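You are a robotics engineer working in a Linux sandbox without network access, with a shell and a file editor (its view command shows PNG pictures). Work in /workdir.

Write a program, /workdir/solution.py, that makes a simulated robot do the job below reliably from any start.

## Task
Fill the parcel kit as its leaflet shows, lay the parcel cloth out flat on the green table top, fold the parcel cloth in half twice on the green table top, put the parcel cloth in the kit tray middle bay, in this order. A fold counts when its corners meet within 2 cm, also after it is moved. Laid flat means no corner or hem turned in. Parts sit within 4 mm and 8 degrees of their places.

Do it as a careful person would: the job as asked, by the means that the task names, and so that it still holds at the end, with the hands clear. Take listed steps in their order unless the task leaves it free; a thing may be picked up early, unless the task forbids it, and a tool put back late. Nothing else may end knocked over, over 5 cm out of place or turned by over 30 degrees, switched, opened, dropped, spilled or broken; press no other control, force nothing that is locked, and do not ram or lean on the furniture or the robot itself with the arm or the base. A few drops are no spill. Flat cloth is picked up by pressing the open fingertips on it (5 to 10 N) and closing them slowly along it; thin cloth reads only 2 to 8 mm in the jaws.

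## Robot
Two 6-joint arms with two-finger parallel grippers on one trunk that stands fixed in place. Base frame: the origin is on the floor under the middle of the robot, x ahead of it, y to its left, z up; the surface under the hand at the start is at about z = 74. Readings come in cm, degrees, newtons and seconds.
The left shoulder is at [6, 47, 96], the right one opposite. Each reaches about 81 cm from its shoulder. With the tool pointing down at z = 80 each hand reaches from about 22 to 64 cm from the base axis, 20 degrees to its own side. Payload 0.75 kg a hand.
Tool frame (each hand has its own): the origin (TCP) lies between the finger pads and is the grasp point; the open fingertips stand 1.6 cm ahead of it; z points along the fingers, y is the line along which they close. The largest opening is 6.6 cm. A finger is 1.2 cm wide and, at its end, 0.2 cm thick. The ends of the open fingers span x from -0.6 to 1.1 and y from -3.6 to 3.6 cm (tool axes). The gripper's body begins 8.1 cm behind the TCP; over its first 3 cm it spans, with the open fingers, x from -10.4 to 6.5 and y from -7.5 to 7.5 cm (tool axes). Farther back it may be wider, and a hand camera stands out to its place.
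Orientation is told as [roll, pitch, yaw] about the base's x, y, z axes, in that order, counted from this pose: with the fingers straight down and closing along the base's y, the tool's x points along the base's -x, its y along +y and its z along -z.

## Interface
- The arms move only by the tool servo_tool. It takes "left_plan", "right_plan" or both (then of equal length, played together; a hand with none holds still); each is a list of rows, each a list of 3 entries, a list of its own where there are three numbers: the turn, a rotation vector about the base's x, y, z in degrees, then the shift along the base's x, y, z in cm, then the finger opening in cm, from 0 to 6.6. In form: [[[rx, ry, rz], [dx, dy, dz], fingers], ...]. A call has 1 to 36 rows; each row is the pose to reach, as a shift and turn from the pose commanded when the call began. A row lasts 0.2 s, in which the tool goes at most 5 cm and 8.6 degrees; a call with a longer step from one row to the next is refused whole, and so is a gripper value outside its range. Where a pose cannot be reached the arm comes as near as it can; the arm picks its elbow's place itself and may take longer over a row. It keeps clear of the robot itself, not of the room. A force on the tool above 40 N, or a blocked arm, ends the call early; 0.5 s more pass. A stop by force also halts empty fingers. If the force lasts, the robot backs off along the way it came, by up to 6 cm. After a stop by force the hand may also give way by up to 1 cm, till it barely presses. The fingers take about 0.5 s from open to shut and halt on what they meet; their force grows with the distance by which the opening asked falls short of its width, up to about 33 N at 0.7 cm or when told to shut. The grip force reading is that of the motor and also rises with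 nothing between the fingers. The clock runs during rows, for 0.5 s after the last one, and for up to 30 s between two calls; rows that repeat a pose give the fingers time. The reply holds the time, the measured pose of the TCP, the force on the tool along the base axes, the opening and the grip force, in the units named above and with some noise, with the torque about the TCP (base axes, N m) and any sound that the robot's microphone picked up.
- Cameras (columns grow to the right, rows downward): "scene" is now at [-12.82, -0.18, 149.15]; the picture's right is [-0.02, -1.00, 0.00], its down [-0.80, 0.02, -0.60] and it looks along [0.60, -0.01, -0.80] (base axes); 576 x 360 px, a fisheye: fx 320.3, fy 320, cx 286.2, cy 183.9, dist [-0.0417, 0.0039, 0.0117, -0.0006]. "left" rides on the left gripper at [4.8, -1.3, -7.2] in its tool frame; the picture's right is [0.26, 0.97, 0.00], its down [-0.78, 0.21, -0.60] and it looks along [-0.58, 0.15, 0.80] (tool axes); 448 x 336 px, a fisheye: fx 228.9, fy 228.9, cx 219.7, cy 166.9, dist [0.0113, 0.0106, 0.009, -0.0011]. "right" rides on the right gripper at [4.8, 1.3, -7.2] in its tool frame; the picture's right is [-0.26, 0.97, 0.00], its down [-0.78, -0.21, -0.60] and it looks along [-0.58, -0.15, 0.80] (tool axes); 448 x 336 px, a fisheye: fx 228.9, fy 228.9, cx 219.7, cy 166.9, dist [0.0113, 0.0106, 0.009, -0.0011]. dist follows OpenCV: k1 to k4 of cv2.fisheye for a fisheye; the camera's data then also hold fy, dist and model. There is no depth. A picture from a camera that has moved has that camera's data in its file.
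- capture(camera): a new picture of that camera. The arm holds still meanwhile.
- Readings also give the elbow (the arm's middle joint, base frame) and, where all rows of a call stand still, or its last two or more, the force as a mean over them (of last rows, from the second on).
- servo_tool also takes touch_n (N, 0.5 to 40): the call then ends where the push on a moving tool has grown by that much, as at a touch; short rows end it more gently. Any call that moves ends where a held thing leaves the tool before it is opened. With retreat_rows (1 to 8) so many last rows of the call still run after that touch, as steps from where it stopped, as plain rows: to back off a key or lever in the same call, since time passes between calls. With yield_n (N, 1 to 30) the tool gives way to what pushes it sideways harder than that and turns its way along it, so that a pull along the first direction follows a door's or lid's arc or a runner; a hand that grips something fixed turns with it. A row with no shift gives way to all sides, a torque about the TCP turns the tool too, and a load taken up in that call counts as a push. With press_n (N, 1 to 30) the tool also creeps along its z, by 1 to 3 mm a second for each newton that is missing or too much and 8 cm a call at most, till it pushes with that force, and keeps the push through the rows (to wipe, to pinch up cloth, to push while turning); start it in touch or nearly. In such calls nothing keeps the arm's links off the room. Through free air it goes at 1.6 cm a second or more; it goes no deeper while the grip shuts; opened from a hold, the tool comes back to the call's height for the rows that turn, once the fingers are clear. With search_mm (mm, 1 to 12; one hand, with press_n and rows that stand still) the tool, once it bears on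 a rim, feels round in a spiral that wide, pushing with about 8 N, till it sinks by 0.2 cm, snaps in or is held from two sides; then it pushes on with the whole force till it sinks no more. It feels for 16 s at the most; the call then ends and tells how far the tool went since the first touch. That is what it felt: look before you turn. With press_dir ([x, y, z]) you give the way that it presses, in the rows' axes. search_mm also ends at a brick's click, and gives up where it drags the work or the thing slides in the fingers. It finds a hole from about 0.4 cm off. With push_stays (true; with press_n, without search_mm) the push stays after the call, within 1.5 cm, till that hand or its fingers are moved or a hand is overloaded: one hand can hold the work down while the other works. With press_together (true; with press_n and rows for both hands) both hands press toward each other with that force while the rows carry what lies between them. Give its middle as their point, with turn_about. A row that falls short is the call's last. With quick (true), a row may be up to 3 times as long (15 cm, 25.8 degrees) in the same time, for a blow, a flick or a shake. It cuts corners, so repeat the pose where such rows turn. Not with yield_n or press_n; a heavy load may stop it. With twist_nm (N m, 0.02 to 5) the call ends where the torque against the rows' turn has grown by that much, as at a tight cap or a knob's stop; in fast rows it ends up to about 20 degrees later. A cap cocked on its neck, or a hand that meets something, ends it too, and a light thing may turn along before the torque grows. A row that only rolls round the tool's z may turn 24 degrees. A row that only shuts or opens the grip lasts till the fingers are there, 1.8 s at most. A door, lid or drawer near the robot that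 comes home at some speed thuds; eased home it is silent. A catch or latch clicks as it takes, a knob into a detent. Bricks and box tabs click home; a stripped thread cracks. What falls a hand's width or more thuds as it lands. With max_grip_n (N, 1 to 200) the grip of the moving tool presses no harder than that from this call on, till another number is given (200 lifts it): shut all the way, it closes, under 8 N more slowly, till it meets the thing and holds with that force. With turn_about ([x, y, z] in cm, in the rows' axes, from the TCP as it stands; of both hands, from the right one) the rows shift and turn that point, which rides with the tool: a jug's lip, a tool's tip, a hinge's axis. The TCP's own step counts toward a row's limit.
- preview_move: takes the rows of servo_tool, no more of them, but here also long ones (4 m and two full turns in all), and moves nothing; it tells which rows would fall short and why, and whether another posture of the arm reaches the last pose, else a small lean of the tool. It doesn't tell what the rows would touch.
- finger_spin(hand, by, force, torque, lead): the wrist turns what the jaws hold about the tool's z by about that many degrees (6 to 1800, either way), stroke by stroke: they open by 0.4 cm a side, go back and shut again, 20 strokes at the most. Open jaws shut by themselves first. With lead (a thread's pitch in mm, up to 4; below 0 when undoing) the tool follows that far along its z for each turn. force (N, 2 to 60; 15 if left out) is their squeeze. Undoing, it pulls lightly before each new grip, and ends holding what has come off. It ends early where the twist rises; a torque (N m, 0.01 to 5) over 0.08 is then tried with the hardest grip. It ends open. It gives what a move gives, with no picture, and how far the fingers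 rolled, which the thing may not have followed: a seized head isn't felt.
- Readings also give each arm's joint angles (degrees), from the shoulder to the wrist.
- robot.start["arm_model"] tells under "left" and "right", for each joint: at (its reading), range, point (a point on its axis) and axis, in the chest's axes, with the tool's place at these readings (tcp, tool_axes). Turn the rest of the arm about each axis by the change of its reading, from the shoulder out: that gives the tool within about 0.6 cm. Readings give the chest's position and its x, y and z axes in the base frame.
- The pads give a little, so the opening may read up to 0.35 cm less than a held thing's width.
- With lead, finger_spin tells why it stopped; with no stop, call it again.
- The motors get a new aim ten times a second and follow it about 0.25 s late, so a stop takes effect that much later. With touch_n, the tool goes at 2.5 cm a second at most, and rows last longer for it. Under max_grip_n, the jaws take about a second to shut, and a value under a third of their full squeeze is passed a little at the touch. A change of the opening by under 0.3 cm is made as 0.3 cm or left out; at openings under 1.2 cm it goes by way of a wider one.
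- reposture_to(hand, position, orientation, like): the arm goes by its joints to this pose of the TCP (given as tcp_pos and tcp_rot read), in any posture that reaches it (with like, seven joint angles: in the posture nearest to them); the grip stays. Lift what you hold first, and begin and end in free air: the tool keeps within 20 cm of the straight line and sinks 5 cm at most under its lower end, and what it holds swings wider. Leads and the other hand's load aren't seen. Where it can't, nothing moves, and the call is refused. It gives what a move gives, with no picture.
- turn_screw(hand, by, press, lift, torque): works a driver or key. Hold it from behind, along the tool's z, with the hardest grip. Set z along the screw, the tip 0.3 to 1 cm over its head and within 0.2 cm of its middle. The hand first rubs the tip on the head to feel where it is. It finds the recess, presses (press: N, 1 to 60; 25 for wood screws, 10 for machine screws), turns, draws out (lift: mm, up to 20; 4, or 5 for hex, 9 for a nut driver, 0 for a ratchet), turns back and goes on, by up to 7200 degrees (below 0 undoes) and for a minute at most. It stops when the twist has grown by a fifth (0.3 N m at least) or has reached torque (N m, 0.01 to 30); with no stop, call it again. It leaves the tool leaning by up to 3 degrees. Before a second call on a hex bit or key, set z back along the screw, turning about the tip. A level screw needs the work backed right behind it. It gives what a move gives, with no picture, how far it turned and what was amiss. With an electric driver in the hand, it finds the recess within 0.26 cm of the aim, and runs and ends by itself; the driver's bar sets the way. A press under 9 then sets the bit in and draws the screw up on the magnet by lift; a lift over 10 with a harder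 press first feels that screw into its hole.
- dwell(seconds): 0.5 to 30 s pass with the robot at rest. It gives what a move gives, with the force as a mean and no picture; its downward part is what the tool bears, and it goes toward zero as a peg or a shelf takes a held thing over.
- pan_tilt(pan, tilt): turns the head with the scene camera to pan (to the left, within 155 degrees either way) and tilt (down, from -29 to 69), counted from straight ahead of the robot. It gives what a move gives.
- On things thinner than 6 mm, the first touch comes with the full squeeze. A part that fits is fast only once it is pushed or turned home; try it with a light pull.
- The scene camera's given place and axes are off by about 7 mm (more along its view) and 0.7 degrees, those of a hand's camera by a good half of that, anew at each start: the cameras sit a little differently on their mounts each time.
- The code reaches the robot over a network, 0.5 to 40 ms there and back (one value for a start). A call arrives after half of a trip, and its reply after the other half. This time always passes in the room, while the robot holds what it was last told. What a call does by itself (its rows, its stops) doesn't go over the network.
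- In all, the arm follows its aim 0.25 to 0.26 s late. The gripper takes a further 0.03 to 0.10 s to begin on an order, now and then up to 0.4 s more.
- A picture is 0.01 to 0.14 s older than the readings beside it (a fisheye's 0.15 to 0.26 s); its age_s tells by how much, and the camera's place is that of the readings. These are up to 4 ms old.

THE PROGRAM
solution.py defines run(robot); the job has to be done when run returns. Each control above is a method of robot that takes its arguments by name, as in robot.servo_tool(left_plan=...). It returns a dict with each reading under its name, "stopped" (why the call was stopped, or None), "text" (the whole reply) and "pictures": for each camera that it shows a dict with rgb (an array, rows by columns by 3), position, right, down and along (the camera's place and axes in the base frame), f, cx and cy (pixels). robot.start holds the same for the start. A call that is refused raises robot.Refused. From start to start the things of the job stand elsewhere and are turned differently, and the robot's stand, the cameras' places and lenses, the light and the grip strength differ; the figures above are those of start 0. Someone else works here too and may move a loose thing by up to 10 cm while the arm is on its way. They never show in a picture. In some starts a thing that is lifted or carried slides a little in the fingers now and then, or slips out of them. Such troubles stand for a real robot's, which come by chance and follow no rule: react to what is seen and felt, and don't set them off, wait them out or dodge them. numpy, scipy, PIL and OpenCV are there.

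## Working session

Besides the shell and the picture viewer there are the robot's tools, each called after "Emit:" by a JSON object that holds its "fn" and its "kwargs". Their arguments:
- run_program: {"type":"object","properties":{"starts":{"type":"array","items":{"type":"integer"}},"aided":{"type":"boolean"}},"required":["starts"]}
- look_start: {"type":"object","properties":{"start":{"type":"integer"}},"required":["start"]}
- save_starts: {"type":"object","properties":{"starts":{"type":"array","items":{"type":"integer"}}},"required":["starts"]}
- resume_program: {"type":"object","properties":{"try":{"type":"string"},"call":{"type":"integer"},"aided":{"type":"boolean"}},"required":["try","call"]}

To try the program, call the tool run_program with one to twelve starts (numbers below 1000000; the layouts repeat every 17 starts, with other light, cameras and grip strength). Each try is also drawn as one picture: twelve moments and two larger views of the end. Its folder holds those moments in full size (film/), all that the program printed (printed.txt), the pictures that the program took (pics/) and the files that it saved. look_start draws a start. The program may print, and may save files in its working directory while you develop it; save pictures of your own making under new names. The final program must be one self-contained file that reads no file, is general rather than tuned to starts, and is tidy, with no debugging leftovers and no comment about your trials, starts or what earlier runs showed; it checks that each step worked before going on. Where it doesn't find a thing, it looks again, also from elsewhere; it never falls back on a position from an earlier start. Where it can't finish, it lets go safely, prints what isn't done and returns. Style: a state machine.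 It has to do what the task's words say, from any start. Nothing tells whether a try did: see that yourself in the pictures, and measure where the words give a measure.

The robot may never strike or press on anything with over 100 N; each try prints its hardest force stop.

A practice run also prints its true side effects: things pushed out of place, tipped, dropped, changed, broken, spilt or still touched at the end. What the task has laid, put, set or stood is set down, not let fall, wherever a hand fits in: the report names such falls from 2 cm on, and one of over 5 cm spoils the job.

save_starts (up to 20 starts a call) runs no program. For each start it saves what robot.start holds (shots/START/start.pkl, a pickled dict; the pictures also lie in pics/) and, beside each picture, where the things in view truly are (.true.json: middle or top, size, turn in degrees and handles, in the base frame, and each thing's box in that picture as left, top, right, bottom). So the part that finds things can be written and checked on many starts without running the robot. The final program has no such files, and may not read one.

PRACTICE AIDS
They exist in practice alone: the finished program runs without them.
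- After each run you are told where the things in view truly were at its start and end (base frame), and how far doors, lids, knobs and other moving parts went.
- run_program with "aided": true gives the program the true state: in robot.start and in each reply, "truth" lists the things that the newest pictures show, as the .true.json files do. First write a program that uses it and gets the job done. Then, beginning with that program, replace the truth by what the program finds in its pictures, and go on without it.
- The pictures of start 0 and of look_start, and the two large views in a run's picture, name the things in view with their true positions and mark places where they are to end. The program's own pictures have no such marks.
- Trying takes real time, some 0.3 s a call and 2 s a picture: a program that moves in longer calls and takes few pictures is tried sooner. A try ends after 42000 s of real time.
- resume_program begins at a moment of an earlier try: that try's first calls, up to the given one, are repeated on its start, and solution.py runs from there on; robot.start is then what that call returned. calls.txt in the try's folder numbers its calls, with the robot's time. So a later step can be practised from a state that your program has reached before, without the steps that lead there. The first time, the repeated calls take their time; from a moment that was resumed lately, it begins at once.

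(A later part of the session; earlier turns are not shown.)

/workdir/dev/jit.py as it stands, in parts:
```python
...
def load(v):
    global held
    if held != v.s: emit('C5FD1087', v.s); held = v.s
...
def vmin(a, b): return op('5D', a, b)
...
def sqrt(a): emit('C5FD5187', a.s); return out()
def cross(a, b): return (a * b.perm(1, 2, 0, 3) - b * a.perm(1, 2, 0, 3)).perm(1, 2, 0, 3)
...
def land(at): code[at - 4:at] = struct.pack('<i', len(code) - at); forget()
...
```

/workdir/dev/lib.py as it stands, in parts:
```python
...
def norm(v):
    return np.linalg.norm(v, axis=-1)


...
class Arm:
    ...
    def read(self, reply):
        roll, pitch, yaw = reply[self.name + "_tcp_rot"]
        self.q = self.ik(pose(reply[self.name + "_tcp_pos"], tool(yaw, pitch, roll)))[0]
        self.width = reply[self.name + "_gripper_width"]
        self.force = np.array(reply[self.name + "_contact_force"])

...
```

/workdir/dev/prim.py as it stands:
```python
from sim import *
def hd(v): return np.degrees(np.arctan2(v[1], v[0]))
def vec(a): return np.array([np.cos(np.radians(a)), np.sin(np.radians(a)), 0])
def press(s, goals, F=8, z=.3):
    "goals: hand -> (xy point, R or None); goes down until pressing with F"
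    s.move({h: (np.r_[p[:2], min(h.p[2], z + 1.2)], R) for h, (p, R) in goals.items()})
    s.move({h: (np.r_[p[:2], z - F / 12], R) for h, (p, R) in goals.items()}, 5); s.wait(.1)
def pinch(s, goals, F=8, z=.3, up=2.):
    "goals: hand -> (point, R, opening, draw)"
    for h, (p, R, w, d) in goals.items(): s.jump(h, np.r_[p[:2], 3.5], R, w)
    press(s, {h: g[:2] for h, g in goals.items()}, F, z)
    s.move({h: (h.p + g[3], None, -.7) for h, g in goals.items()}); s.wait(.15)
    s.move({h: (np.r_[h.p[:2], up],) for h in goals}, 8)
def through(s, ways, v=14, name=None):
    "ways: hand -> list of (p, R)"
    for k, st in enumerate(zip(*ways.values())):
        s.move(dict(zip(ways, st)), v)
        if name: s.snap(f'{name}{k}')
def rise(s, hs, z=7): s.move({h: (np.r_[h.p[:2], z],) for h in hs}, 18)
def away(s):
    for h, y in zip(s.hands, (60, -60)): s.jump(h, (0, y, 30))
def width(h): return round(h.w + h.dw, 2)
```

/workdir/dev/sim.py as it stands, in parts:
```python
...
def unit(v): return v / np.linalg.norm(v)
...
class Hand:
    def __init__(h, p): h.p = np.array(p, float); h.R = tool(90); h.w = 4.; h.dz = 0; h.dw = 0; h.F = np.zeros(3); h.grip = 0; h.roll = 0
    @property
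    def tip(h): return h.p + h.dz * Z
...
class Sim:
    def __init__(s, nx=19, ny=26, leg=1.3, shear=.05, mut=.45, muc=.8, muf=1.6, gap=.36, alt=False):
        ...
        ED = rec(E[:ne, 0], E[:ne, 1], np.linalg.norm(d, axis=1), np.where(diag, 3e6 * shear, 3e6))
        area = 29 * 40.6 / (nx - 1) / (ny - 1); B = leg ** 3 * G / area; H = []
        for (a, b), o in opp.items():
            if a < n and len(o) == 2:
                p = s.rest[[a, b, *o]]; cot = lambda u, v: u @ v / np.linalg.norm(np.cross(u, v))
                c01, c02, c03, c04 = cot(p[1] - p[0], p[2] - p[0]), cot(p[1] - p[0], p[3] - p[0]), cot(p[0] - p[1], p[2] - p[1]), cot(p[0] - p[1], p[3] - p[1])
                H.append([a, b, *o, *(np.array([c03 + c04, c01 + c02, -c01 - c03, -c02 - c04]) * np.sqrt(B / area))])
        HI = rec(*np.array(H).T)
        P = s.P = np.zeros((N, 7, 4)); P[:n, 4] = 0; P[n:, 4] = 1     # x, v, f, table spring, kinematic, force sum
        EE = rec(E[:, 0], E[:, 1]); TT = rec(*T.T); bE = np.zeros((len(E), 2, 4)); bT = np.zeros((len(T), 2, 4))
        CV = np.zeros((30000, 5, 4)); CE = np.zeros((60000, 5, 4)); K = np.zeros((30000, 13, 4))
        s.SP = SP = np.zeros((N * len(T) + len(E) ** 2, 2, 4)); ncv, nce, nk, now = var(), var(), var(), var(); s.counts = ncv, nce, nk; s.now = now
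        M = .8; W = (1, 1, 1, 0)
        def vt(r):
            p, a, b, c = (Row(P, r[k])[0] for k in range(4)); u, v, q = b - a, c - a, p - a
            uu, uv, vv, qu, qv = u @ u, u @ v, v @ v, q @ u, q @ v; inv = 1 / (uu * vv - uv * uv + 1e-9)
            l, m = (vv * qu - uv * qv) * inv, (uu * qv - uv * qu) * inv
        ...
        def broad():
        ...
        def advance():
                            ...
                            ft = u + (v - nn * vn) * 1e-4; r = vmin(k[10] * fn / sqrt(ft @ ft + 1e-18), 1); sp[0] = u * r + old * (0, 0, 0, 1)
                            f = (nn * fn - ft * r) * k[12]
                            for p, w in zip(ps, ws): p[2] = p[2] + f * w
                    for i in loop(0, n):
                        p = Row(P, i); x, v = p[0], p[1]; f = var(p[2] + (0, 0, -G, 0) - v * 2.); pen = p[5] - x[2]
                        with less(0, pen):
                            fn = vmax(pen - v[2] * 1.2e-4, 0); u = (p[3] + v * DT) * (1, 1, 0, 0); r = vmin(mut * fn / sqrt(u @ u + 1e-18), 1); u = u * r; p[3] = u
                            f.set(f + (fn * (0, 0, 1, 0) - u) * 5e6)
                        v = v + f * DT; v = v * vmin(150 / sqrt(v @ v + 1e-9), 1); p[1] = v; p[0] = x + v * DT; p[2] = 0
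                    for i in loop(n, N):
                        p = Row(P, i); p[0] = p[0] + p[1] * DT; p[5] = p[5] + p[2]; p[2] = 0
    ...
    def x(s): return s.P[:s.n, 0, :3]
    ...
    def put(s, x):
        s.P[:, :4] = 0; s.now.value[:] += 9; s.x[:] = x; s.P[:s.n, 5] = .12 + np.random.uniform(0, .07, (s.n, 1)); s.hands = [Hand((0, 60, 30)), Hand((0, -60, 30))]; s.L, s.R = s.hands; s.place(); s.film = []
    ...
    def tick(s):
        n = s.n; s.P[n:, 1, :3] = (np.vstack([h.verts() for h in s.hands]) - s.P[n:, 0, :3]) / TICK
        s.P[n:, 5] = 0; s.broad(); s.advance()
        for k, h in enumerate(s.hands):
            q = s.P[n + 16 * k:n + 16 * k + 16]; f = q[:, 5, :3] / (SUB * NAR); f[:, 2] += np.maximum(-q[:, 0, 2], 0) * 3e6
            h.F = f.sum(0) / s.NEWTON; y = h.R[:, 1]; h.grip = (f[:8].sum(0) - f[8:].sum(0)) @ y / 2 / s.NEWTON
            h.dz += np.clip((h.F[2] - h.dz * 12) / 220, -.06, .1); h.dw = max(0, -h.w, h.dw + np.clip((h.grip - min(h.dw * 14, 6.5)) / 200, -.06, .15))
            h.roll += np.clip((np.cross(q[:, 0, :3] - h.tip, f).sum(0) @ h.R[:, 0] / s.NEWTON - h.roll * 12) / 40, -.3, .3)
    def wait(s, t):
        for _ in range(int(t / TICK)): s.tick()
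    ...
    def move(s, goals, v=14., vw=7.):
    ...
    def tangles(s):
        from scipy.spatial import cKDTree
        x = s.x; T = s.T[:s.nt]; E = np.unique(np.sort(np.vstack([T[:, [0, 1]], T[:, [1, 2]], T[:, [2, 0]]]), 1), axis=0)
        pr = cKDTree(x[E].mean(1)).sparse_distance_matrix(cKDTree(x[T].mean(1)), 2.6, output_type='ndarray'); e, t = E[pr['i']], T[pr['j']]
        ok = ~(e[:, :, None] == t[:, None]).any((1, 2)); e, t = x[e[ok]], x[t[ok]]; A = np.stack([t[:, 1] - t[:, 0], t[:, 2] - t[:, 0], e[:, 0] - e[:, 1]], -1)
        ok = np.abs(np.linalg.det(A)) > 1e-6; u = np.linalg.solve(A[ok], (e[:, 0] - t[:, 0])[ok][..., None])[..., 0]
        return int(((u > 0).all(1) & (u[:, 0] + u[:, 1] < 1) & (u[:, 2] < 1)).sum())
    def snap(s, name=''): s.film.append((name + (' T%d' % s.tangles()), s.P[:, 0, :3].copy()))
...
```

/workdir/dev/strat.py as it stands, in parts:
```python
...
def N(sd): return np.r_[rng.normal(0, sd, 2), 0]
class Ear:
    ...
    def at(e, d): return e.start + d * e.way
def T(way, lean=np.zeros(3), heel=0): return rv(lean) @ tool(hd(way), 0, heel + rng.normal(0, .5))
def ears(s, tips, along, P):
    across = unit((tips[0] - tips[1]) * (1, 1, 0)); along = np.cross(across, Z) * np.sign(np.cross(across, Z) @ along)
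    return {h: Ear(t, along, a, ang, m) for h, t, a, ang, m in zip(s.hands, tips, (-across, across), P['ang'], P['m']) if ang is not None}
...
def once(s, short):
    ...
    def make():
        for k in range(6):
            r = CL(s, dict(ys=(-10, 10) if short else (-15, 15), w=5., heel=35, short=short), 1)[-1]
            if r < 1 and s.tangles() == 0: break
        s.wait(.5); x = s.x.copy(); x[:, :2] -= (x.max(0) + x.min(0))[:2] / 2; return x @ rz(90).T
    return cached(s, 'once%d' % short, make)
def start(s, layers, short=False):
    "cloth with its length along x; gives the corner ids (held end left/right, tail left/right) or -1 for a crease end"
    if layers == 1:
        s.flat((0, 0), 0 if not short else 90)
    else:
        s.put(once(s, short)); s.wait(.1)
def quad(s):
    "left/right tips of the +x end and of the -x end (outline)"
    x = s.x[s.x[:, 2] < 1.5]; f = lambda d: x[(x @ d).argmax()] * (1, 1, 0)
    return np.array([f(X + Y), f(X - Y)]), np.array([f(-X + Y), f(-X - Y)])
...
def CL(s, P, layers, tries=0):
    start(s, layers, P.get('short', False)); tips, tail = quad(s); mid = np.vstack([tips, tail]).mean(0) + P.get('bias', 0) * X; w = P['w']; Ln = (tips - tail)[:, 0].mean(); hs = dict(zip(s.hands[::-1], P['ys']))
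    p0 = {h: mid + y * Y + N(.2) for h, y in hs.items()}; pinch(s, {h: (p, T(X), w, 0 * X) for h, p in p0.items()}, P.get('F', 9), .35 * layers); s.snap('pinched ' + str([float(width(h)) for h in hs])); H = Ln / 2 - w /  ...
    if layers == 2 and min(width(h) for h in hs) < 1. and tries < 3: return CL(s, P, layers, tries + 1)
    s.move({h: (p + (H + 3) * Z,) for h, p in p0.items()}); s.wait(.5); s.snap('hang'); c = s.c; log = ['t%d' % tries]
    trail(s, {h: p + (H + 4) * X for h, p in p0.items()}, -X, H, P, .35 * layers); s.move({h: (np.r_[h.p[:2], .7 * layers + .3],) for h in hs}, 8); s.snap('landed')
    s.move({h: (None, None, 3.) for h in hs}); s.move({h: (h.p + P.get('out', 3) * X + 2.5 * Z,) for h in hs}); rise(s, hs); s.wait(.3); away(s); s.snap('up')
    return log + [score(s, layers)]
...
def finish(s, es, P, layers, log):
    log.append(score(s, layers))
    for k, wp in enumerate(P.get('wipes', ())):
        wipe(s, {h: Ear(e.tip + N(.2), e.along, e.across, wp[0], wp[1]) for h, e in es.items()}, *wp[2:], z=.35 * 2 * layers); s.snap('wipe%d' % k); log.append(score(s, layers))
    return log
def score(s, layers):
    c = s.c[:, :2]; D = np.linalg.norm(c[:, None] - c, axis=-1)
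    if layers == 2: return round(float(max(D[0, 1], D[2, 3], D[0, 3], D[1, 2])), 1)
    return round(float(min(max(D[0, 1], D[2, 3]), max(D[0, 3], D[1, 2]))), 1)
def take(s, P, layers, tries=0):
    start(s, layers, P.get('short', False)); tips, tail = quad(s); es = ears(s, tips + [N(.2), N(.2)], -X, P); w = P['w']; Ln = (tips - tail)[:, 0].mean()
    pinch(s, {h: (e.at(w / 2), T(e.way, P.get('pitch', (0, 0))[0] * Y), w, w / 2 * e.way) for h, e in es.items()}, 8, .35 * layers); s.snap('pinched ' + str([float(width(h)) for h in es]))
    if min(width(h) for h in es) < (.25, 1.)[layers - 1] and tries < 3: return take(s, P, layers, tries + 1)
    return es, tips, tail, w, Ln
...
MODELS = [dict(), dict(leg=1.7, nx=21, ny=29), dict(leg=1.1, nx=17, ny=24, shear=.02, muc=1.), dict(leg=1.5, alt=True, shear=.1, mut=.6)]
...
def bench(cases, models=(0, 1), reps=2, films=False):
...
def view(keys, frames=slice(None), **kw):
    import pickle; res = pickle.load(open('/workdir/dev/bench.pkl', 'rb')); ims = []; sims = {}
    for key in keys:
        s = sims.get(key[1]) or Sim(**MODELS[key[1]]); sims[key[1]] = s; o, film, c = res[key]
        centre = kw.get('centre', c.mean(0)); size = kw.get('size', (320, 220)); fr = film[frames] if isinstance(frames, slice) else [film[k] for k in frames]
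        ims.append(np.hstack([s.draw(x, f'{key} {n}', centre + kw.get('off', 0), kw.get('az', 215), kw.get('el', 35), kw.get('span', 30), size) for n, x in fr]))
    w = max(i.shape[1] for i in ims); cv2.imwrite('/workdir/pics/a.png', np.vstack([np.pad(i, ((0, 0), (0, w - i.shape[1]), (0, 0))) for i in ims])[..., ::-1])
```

```bash
cd /workdir/dev && python3 - <<'E'
s=open('sim.py').read()
s=s.replace("P = s.P = np.zeros((N, 7, 4))","P = s.P = np.zeros((N, 9, 4))")
s=s.replace("v = v * vmin(150 / sqrt(v @ v + 1e-9), 1); p[1] = v;","v = v * vmin(150 / sqrt(v @ v + 1e-9), 1); v = v + (p[8] - v) * p[7]; p[1] = v;")
s=s.replace("        s.P[n:, 5] = 0; s.broad(); s.advance()\n","""        s.P[:n, 7] = 0
        for h in s.hands:
            if h.w > -.1: h.stuck = None
            elif h.w < -.5 and h.stuck is None:
                q = (s.x - h.tip) @ h.R; m = (q[:, 2] < .1) & (q[:, 2] > -3) & (np.abs(q[:, 0]) < 1.) & (np.abs(q[:, 1]) < 1.2); h.stuck = np.flatnonzero(m), q[m]
            if h.stuck is not None: i, q = h.stuck; s.P[i, 7] = .05; s.P[i, 8, :3] = (h.tip + q @ h.R.T - s.x[i]) / TICK
        s.P[n:, 5] = 0; s.broad(); s.advance()
""")
s=s.replace("h.grip = 0; h.roll = 0\n","h.grip = 0; h.roll = 0; h.stuck = None\n",1)
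open('sim.py','w').write(s)
s=open('prim.py').read()
s+='''def caught(s, h):
    "number of separate patches of cloth in the jaws"
    if h.stuck is None or not len(h.stuck[0]): return 0
    r = s.rest[h.stuck[0]]; D = np.linalg.norm(r[:, None] - r, axis=-1); return 2 if D.max() > 8 else 1
'''
open('prim.py','w').write(s)
s=open('strat.py').read()
s=s.replace("if layers == 2 and min(width(h) for h in hs) < 1. and tries < 3","if caught(s, s.R) < layers and tries < 3")
s=s.replace("if min(width(h) for h in es) < (.25, 1.)[layers - 1] and tries < 3","if (caught(s, s.R) < layers or not all(caught(s, h) for h in es)) and tries < 3")
s=s.replace("""            r = CL(s, dict(ys=(-10, 10) if short else (-15, 15), w=5., heel=35, short=short), 1)[-1]
            if r < 1 and s.tangles() == 0: break
        s.wait(.5); x""","""            CL(s, dict(ys=(-10, 10) if short else (-15, 15), w=5., heel=35, short=short), 1); s.wait(.5); s.put(s.x.copy()); s.wait(.3)
            if score(s, 1) < .9 and s.tangles() == 0: break
        print('start', s.tag, short, k, score(s, 1)); x""")
open('strat.py','w').write(s)
E
rm /tmp/state_*; cat > s3.py <<'E'
from strat import *
W=[(45,(0,0),10),(45,(0,0),4.8)]
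bench([(CL,dict(ys=(-6,5.5),w=6.2,heel=35),2),(CL,dict(ys=(-3.5,),w=6.2,heel=35),2),(CL,dict(ys=(-9,8.5),w=6.2,heel=35,short=True),2),
(F,dict(w=5.,ang=(45,45),m=((0,0),(0,0)),wipes=W),2),(F,dict(w=5.,ang=(45,45),m=((0,0),(0,0)),wipes=W,short=True),2)],reps=1,models=(0,1,2,3))
E
time python3 s3.py
```

```text
start 1 False 0 0.4
start 1 True 0 0.6
start 3 False 0 0.1
start 3 True 5 3.7
start 0 False 5 0.4
start 0 True 5 1.3
start 2 False 1 0.4
start 2 True 5 4.1
0 CL 2 {'ys': (-6, 5.5), 'w': 6.2, 'heel': 35} 
    t0>5.2 | t0>8.5 | t0>6.0 | t0>7.5
1 CL 2 {'ys': (-3.5,), 'w': 6.2, 'heel': 35} 
    t0>4.5 | t0>3.4 | t0>4.8 | t3>25.5
2 CL 2 {'ys': (-9, 8.5), 'w': 6.2, 'heel': 35, 'short': True} 
    t1>4.5 | t0>2.8 | t0>5.9 | t1>7.1
3 F 2 {'w': 5.0, 'ang': (45, 45), 'm': ((0, 0), (0, 0)), 'wipes': [(45, (0, 0), 10), (45, (0, 0), 4.8)]} 
    7.5>3.1>3.1 | 3.7>2.9>2.8 | 12.7>8.7>8.6 | 6.2>7.3>7.3
4 F 2 {'w': 5.0, 'ang': (45, 45), 'm': ((0, 0), (0, 0)), 'wipes': [(45, (0, 0), 10), (45, (0, 0), 4.8)], 'short': True} 
    6.3>8.0>7.2 | 3.8>2.2>2.2 | 10.4>7.9>4.2 | 6.2>15.7>15.1
519 s
real	8m39.824s
user	16m6.695s
sys	0m1.346s
```

```bash
cd /workdir/dev && python3 -c "
from strat import *
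import pickle
res=pickle.load(open('bench.pkl','rb'))
for k in sorted(res):
    if k[0]<3: 
        f=res[k][1]; s=Sim if 0 else None; c=res[k][2]; m=MODELS[k[1]]; nx,ny=m.get('nx',19),m.get('ny',26); I=np.arange(nx*ny).reshape(nx,ny); cs=[I[0, -1], I[-1, -1], I[-1, 0], I[0, 0]]
        print(k, *[n.split()[0]+str(np.round(x[cs]-x[cs].mean(0),1)[:,(2,1) if 'hang' in n else (0,1)].T.tolist()) for n,x in f if n[:2] in('ha','up')])
view([(0,0,0),(0,1,0),(1,0,0),(2,1,0)],span=44,centre=np.array([8,0,6.]),az=235,el=25,size=(360,240))"
```

```text
(0, 0, 0) hang[[0.8, -1.0, -0.9, 1.0], [-1.7, 2.1, 0.9, -1.3]] up[[1.4, -2.7, -0.6, 1.9], [-1.4, 1.9, 1.0, -1.5]]
(0, 1, 0) hang[[0.3, -0.9, -1.0, 1.6], [-2.4, 2.4, 2.2, -2.3]] up[[0.5, -3.9, -0.0, 3.5], [-3.3, 4.0, 1.9, -2.6]]
(0, 2, 0) hang[[1.3, -1.1, -1.2, 1.1], [-1.4, 1.4, 1.5, -1.6]] up[[-3.4, -1.3, 2.0, 2.6], [-1.5, 0.8, 2.3, -1.6]]
(0, 3, 0) hang[[0.9, -1.1, -1.1, 1.2], [-2.0, 0.6, 3.3, -1.9]] up[[0.1, -2.0, -0.9, 2.8], [-2.7, 0.6, 4.3, -2.2]]
(1, 0, 0) hang[[1.4, -1.3, -1.3, 1.1], [0.4, -0.8, -0.4, 0.8]] up[[-0.9, -3.4, 0.7, 3.6], [0.7, -1.1, -0.8, 1.2]]
(1, 1, 0) hang[[1.1, -1.1, -1.1, 1.2], [0.0, 0.6, 0.6, -1.2]] up[[0.4, -1.4, -0.7, 1.7], [-1.3, 1.0, 1.4, -1.0]]
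(1, 2, 0) hang[[1.1, -1.1, -1.1, 1.1], [0.7, -2.2, -1.5, 3.1]] up[[0.2, -2.5, -0.8, 3.1], [1.6, -2.3, 0.0, 0.7]]
(1, 3, 0) hang[[0.4, -1.0, -0.9, 1.5], [-5.3, 3.3, 6.7, -4.7]] up[[-3.1, -11.8, 13.5, 1.4], [-5.3, 7.6, 4.5, -6.8]]
(2, 0, 0) hang[[1.7, 0.5, -1.1, -1.1], [-0.8, 0.0, 0.3, 0.5]] up[[3.3, -1.2, -2.9, 0.9], [0.1, 0.3, -0.4, -0.0]]
(2, 1, 0) hang[[1.1, 0.7, -0.9, -0.9], [-0.7, -0.3, 0.4, 0.6]] up[[1.5, -0.7, -1.8, 1.0], [-0.8, -0.5, 0.5, 0.8]]
(2, 2, 0) hang[[2.2, -0.1, -0.3, -1.9], [-1.3, -1.5, -0.3, 3.0]] up[[3.1, -2.6, -2.2, 1.7], [-2.6, -0.8, 0.4, 3.0]]
(2, 3, 0) hang[[2.5, -0.5, 0.3, -2.3], [-1.3, -0.3, -0.7, 2.2]] up[[3.8, -2.0, -1.1, -0.7], [-2.8, 0.0, 0.2, 2.6]]
```

View /workdir/pics/a.png

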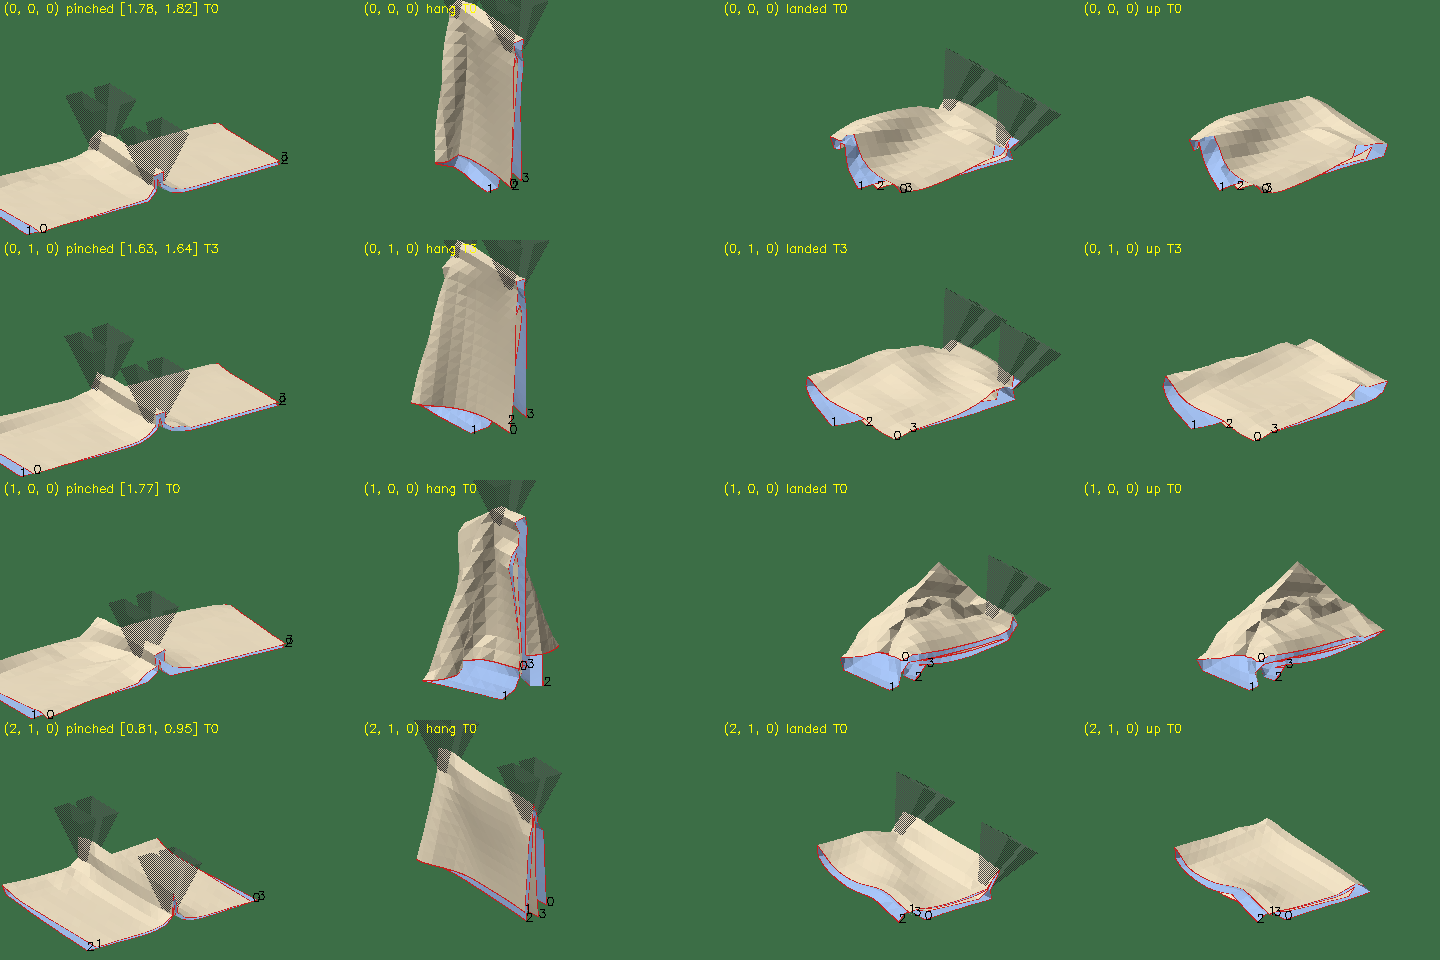

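```bash
cd /workdir/dev && python3 -c "
from strat import *
view([(3,0,0),(3,1,0),(3,2,0),(3,3,0)],frames=[1,2,3,4,6],span=30,centre=np.array([-13,0,3.]),az=235,el=30,size=(330,230))"
```

```text
(no output)
```

View /workdir/pics/a.png

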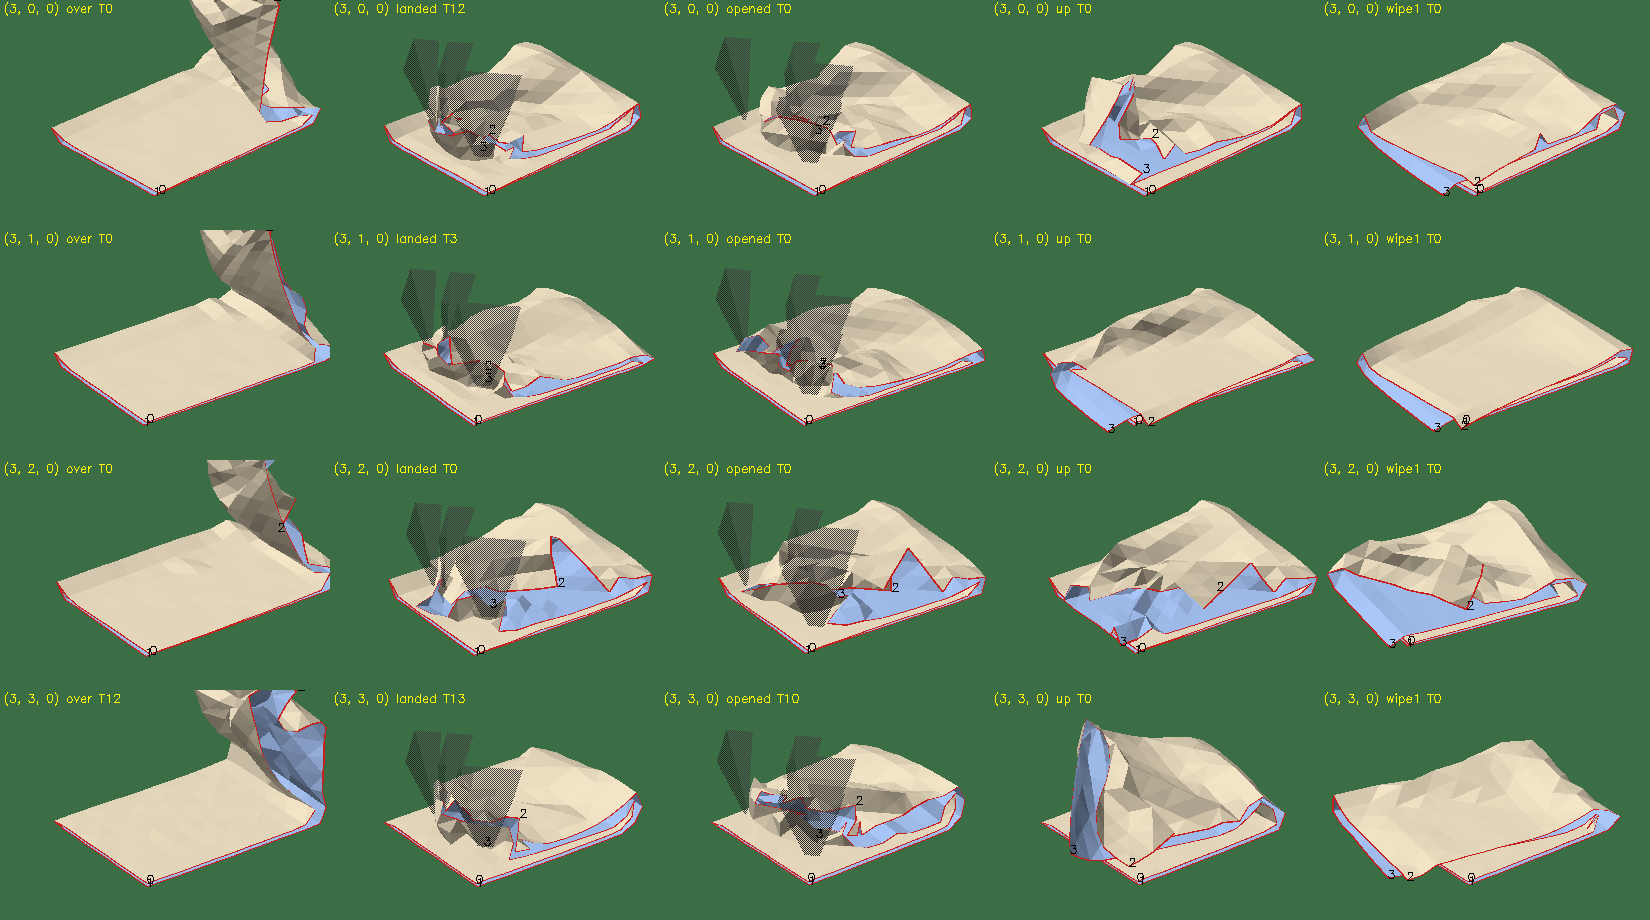

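```bash
cd /workdir/dev && cat >> strat.py <<'E'
def VR(e, pitch, flip):
    "closing across the diagonal, hand leaning outward"
    shut = unit(e.across - e.along); return rv(pitch * np.cross(e.way, Z)) @ T(shut)
def V(s, P, layers, tries=0):
    start(s, layers, P.get('short', False)); tips, tail = quad(s); Q = dict(ang=P.get('ang', (45, 45)), m=((0, 0), (0, 0))); w = P['w']; d = P['d']; z = .35 * 2 * layers
    es = ears(s, tips + [N(.2), N(.2)], -X, Q); ts = ears(s, tail + [N(.2), N(.2)], X, Q); pa, pb = P.get('pitch', (0, 0))
    pinch(s, {h: (e.at(d), VR(e, pa, 0), w, 0 * X) for h, e in es.items()}, 8, .35 * layers); s.snap('pinched ' + str([caught(s, h) for h in es]))
    if (caught(s, s.R) < layers or not all(caught(s, h) for h in es)) and tries < 3: return V(s, P, layers, tries + 1)
    p0 = {h: h.p * (1, 1, 0) for h in es}; land = {h: e.at(P.get('land', d)) for h, e in ts.items()}; r = (p0[s.R] - land[s.R])[0] / 2
    sl = {h: Slerp([0, 1], Ro.from_matrix([h.R, VR(e, pb, 1)])) for h, e in ts.items()}; t = P.get('taut', 0)
    for u in (.2, .4, .6, .8, .92):
        a = np.pi * u; s.move({h: (p0[h] + (land[h] - p0[h]) * (1 - np.cos(a)) / 2 + (z + .5 + P.get('arc', .8) * r * np.sin(a)) * Z - t * ts[h].across, sl[h](u).as_matrix()) for h in es})
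        if u == .6: s.snap('over')
    up, g = P.get('rel', (.3, 4)); s.move({h: (land[h] + (z + up) * Z - t * ts[h].across, sl[h](1).as_matrix()) for h in es}, 8); s.snap('landed')
    s.move({h: (None, None, g) for h in es}); s.wait(.2); s.snap('opened'); o = P.get('out', (3, 3)); s.move({h: (h.p - o[0] * e.way + o[1] * Z,) for h, e in ts.items()}, 10); rise(s, es, 8); s.wait(.2); away(s); s.snap('up')
    return ['t%d' % tries] + finish(s, ts, P, layers, [])
E
cat > s3.py <<'E'
from strat import *
W=[(45,(0,0),8)]
bench([(V,dict(w=4.2,d=2.3,wipes=W),1),(V,dict(w=4.2,d=2.3,pitch=(0,40),wipes=W),1),(V,dict(w=4.2,d=2.3,pitch=(40,40),wipes=W),1),(V,dict(w=4.8,d=2.7,pitch=(40,40),wipes=W),2)],reps=1,models=(0,1,2,3))
view([(0,0,0),(1,0,0),(2,0,0),(3,0,0)],frames=[0,1,2,3,4,5],span=34,centre=np.array([-6,-6,3.]),az=235,el=30,size=(300,220))
E
time python3 s3.py
```

```text
0 V 1 {'w': 4.2, 'd': 2.3, 'wipes': [(45, (0, 0), 8)]} 
    t3>2.0>2.0 | t0>5.0>5.1 | t3>28.7>28.7 | t1>7.5>7.4
1 V 1 {'w': 4.2, 'd': 2.3, 'pitch': (0, 40), 'wipes': [(45, (0, 0), 8)]} 
    t3>5.3>3.9 | t0>3.7>3.7 | t3>28.3>28.2 | t1>0.2>0.2
2 V 1 {'w': 4.2, 'd': 2.3, 'pitch': (40, 40), 'wipes': [(45, (0, 0), 8)]} 
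    t0>3.5>3.5 | t0>3.3>3.3 | t0>0.5>3.4 | t0>2.2>3.2
3 V 2 {'w': 4.8, 'd': 2.7, 'pitch': (40, 40), 'wipes': [(45, (0, 0), 8)]} 
    t3>20.9>20.1 | t3>18.4>18.7 | t3>15.4>17.1 | t3>12.1>11.6
203 s
real	3m26.101s
user	6m8.860s
sys	0m0.980s
```

View /workdir/pics/a.png

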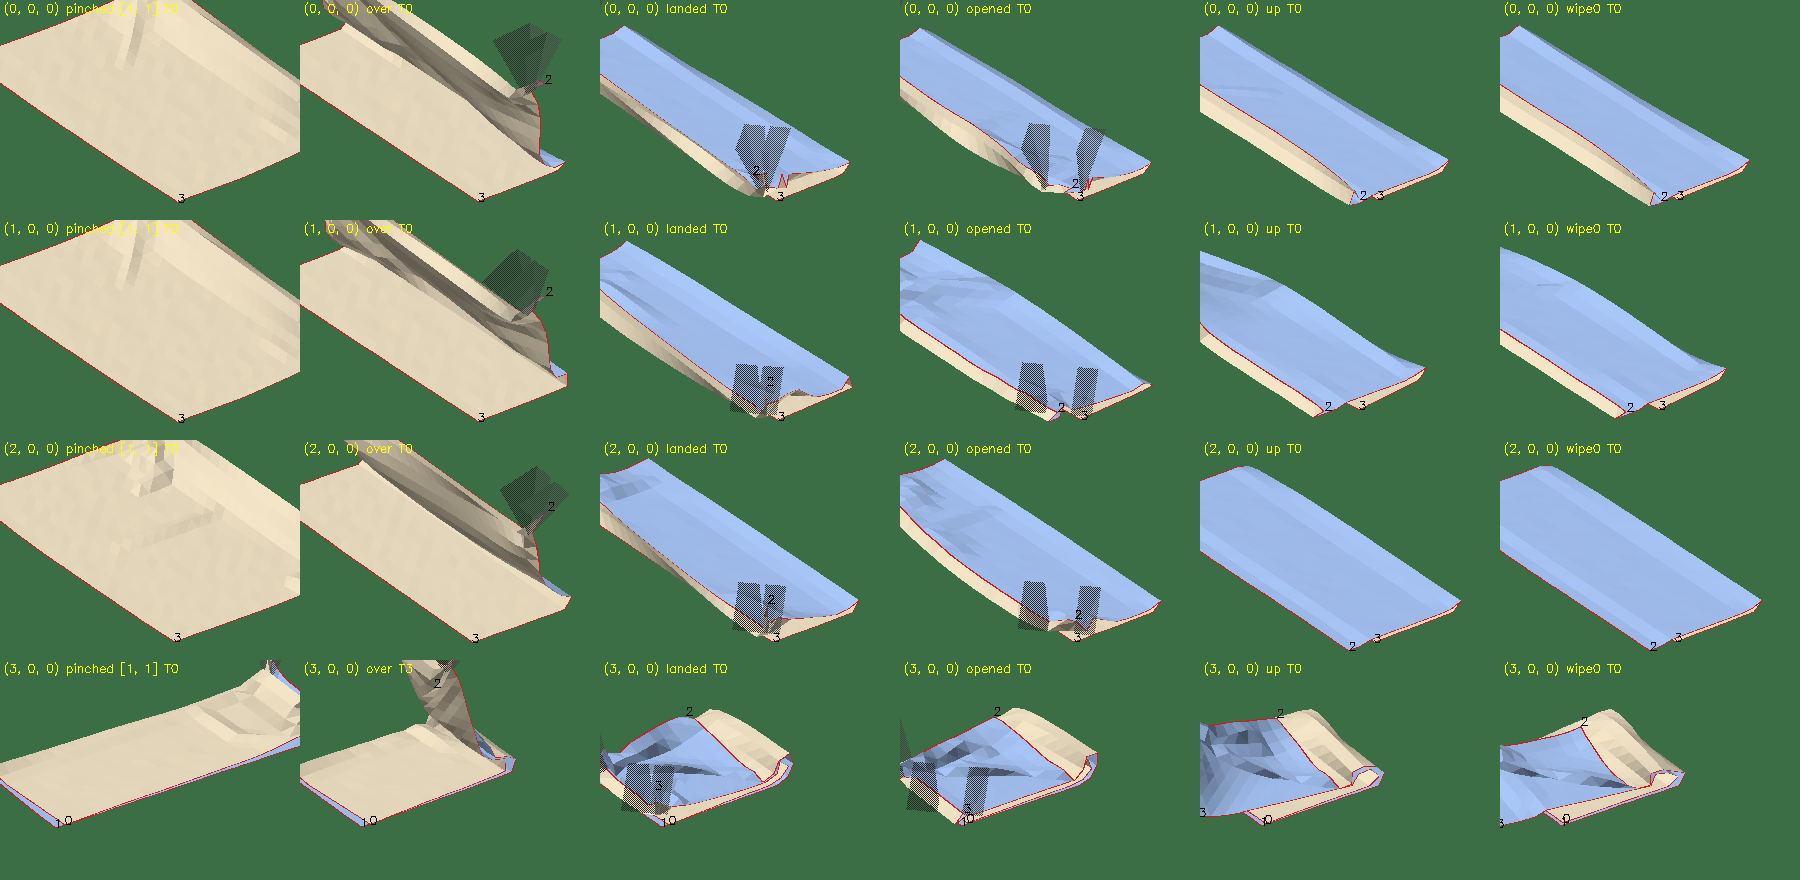

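```bash
cd /workdir/dev && python3 - <<'E'
s=open('strat.py').read()
s=s.replace("    return ['t%d' % tries] + finish(s, ts, P, layers, [])","    r = finish(s, ts, P, layers, []); c = s.c; off = lambda k, e: '(%.1f,%.1f)' % ((c[k] - e.tip) @ e.along, (c[k] - e.tip) @ e.across); mv = np.argsort(x0[:, 0])[2:]\n    return ['t%d' % tries] + r + [''.join(off(k, ts[s.R] if layers == 2 or x0[k, 1] < 0 else ts[s.L]) for k in mv[np.argsort(x0[mv, 2 if layers == 2 else 1])])]")
s=s.replace("pa, pb = P.get('pitch', (0, 0))\n    pinch(s, {h: (e.at(d), VR","pa, pb = P.get('pitch', (0, 0)); x0 = s.c\n    pinch(s, {h: (e.at(d), VR")
open('strat.py','w').write(s)
E
cat > s3.py <<'E'
from strat import *
bench([(V,dict(w=4.6,d=2.6,land=4.6,pitch=(0,0),out=(0,5)),1),(V,dict(w=4.6,d=2.6,land=4.6,pitch=(0,35),out=(2,5)),1),(V,dict(w=4.6,d=2.6,land=4.6,pitch=(35,35),out=(2,5)),1),(V,dict(w=6.4,d=3.8,land=5.5,pitch=(35,35),out=(2,5)),2),(V,dict(w=6.4,d=3.8,land=5.5,pitch=(0,35),out=(2,5)),2)],reps=1,models=(0,1,2,3))
view([(3,0,0),(3,1,0),(4,2,0),(4,3,0)],frames=[0,1,2,3,4],span=44,centre=np.array([2,-3,3.]),az=255,el=30,size=(360,220))
E
time python3 s3.py
```

```text
0 V 1 {'w': 4.6, 'd': 2.6, 'land': 4.6, 'pitch': (0, 0), 'out': (0, 5)} 
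    t3>6.6>(-0.9,0.2)(3.2,5.1) | t0>3.1>(-0.5,0.6)(-3.8,-0.4) | t3>3.9>(5.0,2.0)(2.4,-0.2) | t0>2.7>(1.9,2.4)(3.6,1.9)
1 V 1 {'w': 4.6, 'd': 2.6, 'land': 4.6, 'pitch': (0, 35), 'out': (2, 5)} 
    t3>5.3>(2.1,1.9)(2.6,3.1) | t0>1.7>(0.2,1.0)(-1.6,-0.9) | t3>3.3>(3.6,0.6)(0.8,0.1) | t0>4.8>(3.1,0.3)(6.2,3.0)
2 V 1 {'w': 4.6, 'd': 2.6, 'land': 4.6, 'pitch': (35, 35), 'out': (2, 5)} 
    t0>3.2>(-2.2,0.3)(-1.7,-0.4) | t0>0.5>(0.3,-0.1)(1.0,0.1) | t0>3.9>(1.3,4.6)(1.1,1.9) | t0>1.7>(1.9,0.4)(3.5,-0.4)
3 V 2 {'w': 6.4, 'd': 3.8, 'land': 5.5, 'pitch': (35, 35), 'out': (2, 5)} 
    t3>15.6>(13.2,5.0)(-2.0,1.7) | t1>9.3>(6.8,5.2)(-1.0,0.1) | t3>12.5>(13.7,5.3)(3.0,5.8) | t3>11.0>(11.0,3.6)(2.8,1.0)
4 V 2 {'w': 6.4, 'd': 3.8, 'land': 5.5, 'pitch': (0, 35), 'out': (2, 5)} 
    t1>2.2>(3.0,1.0)(0.9,0.5) | t1>8.4>(4.8,3.3)(-2.8,-0.3) | t3>7.3>(6.0,4.0)(3.7,7.1) | t3>17.0>(15.2,8.8)(-1.5,5.3)
209 s
real	3m31.934s
user	6m31.186s
sys	0m0.748s
```

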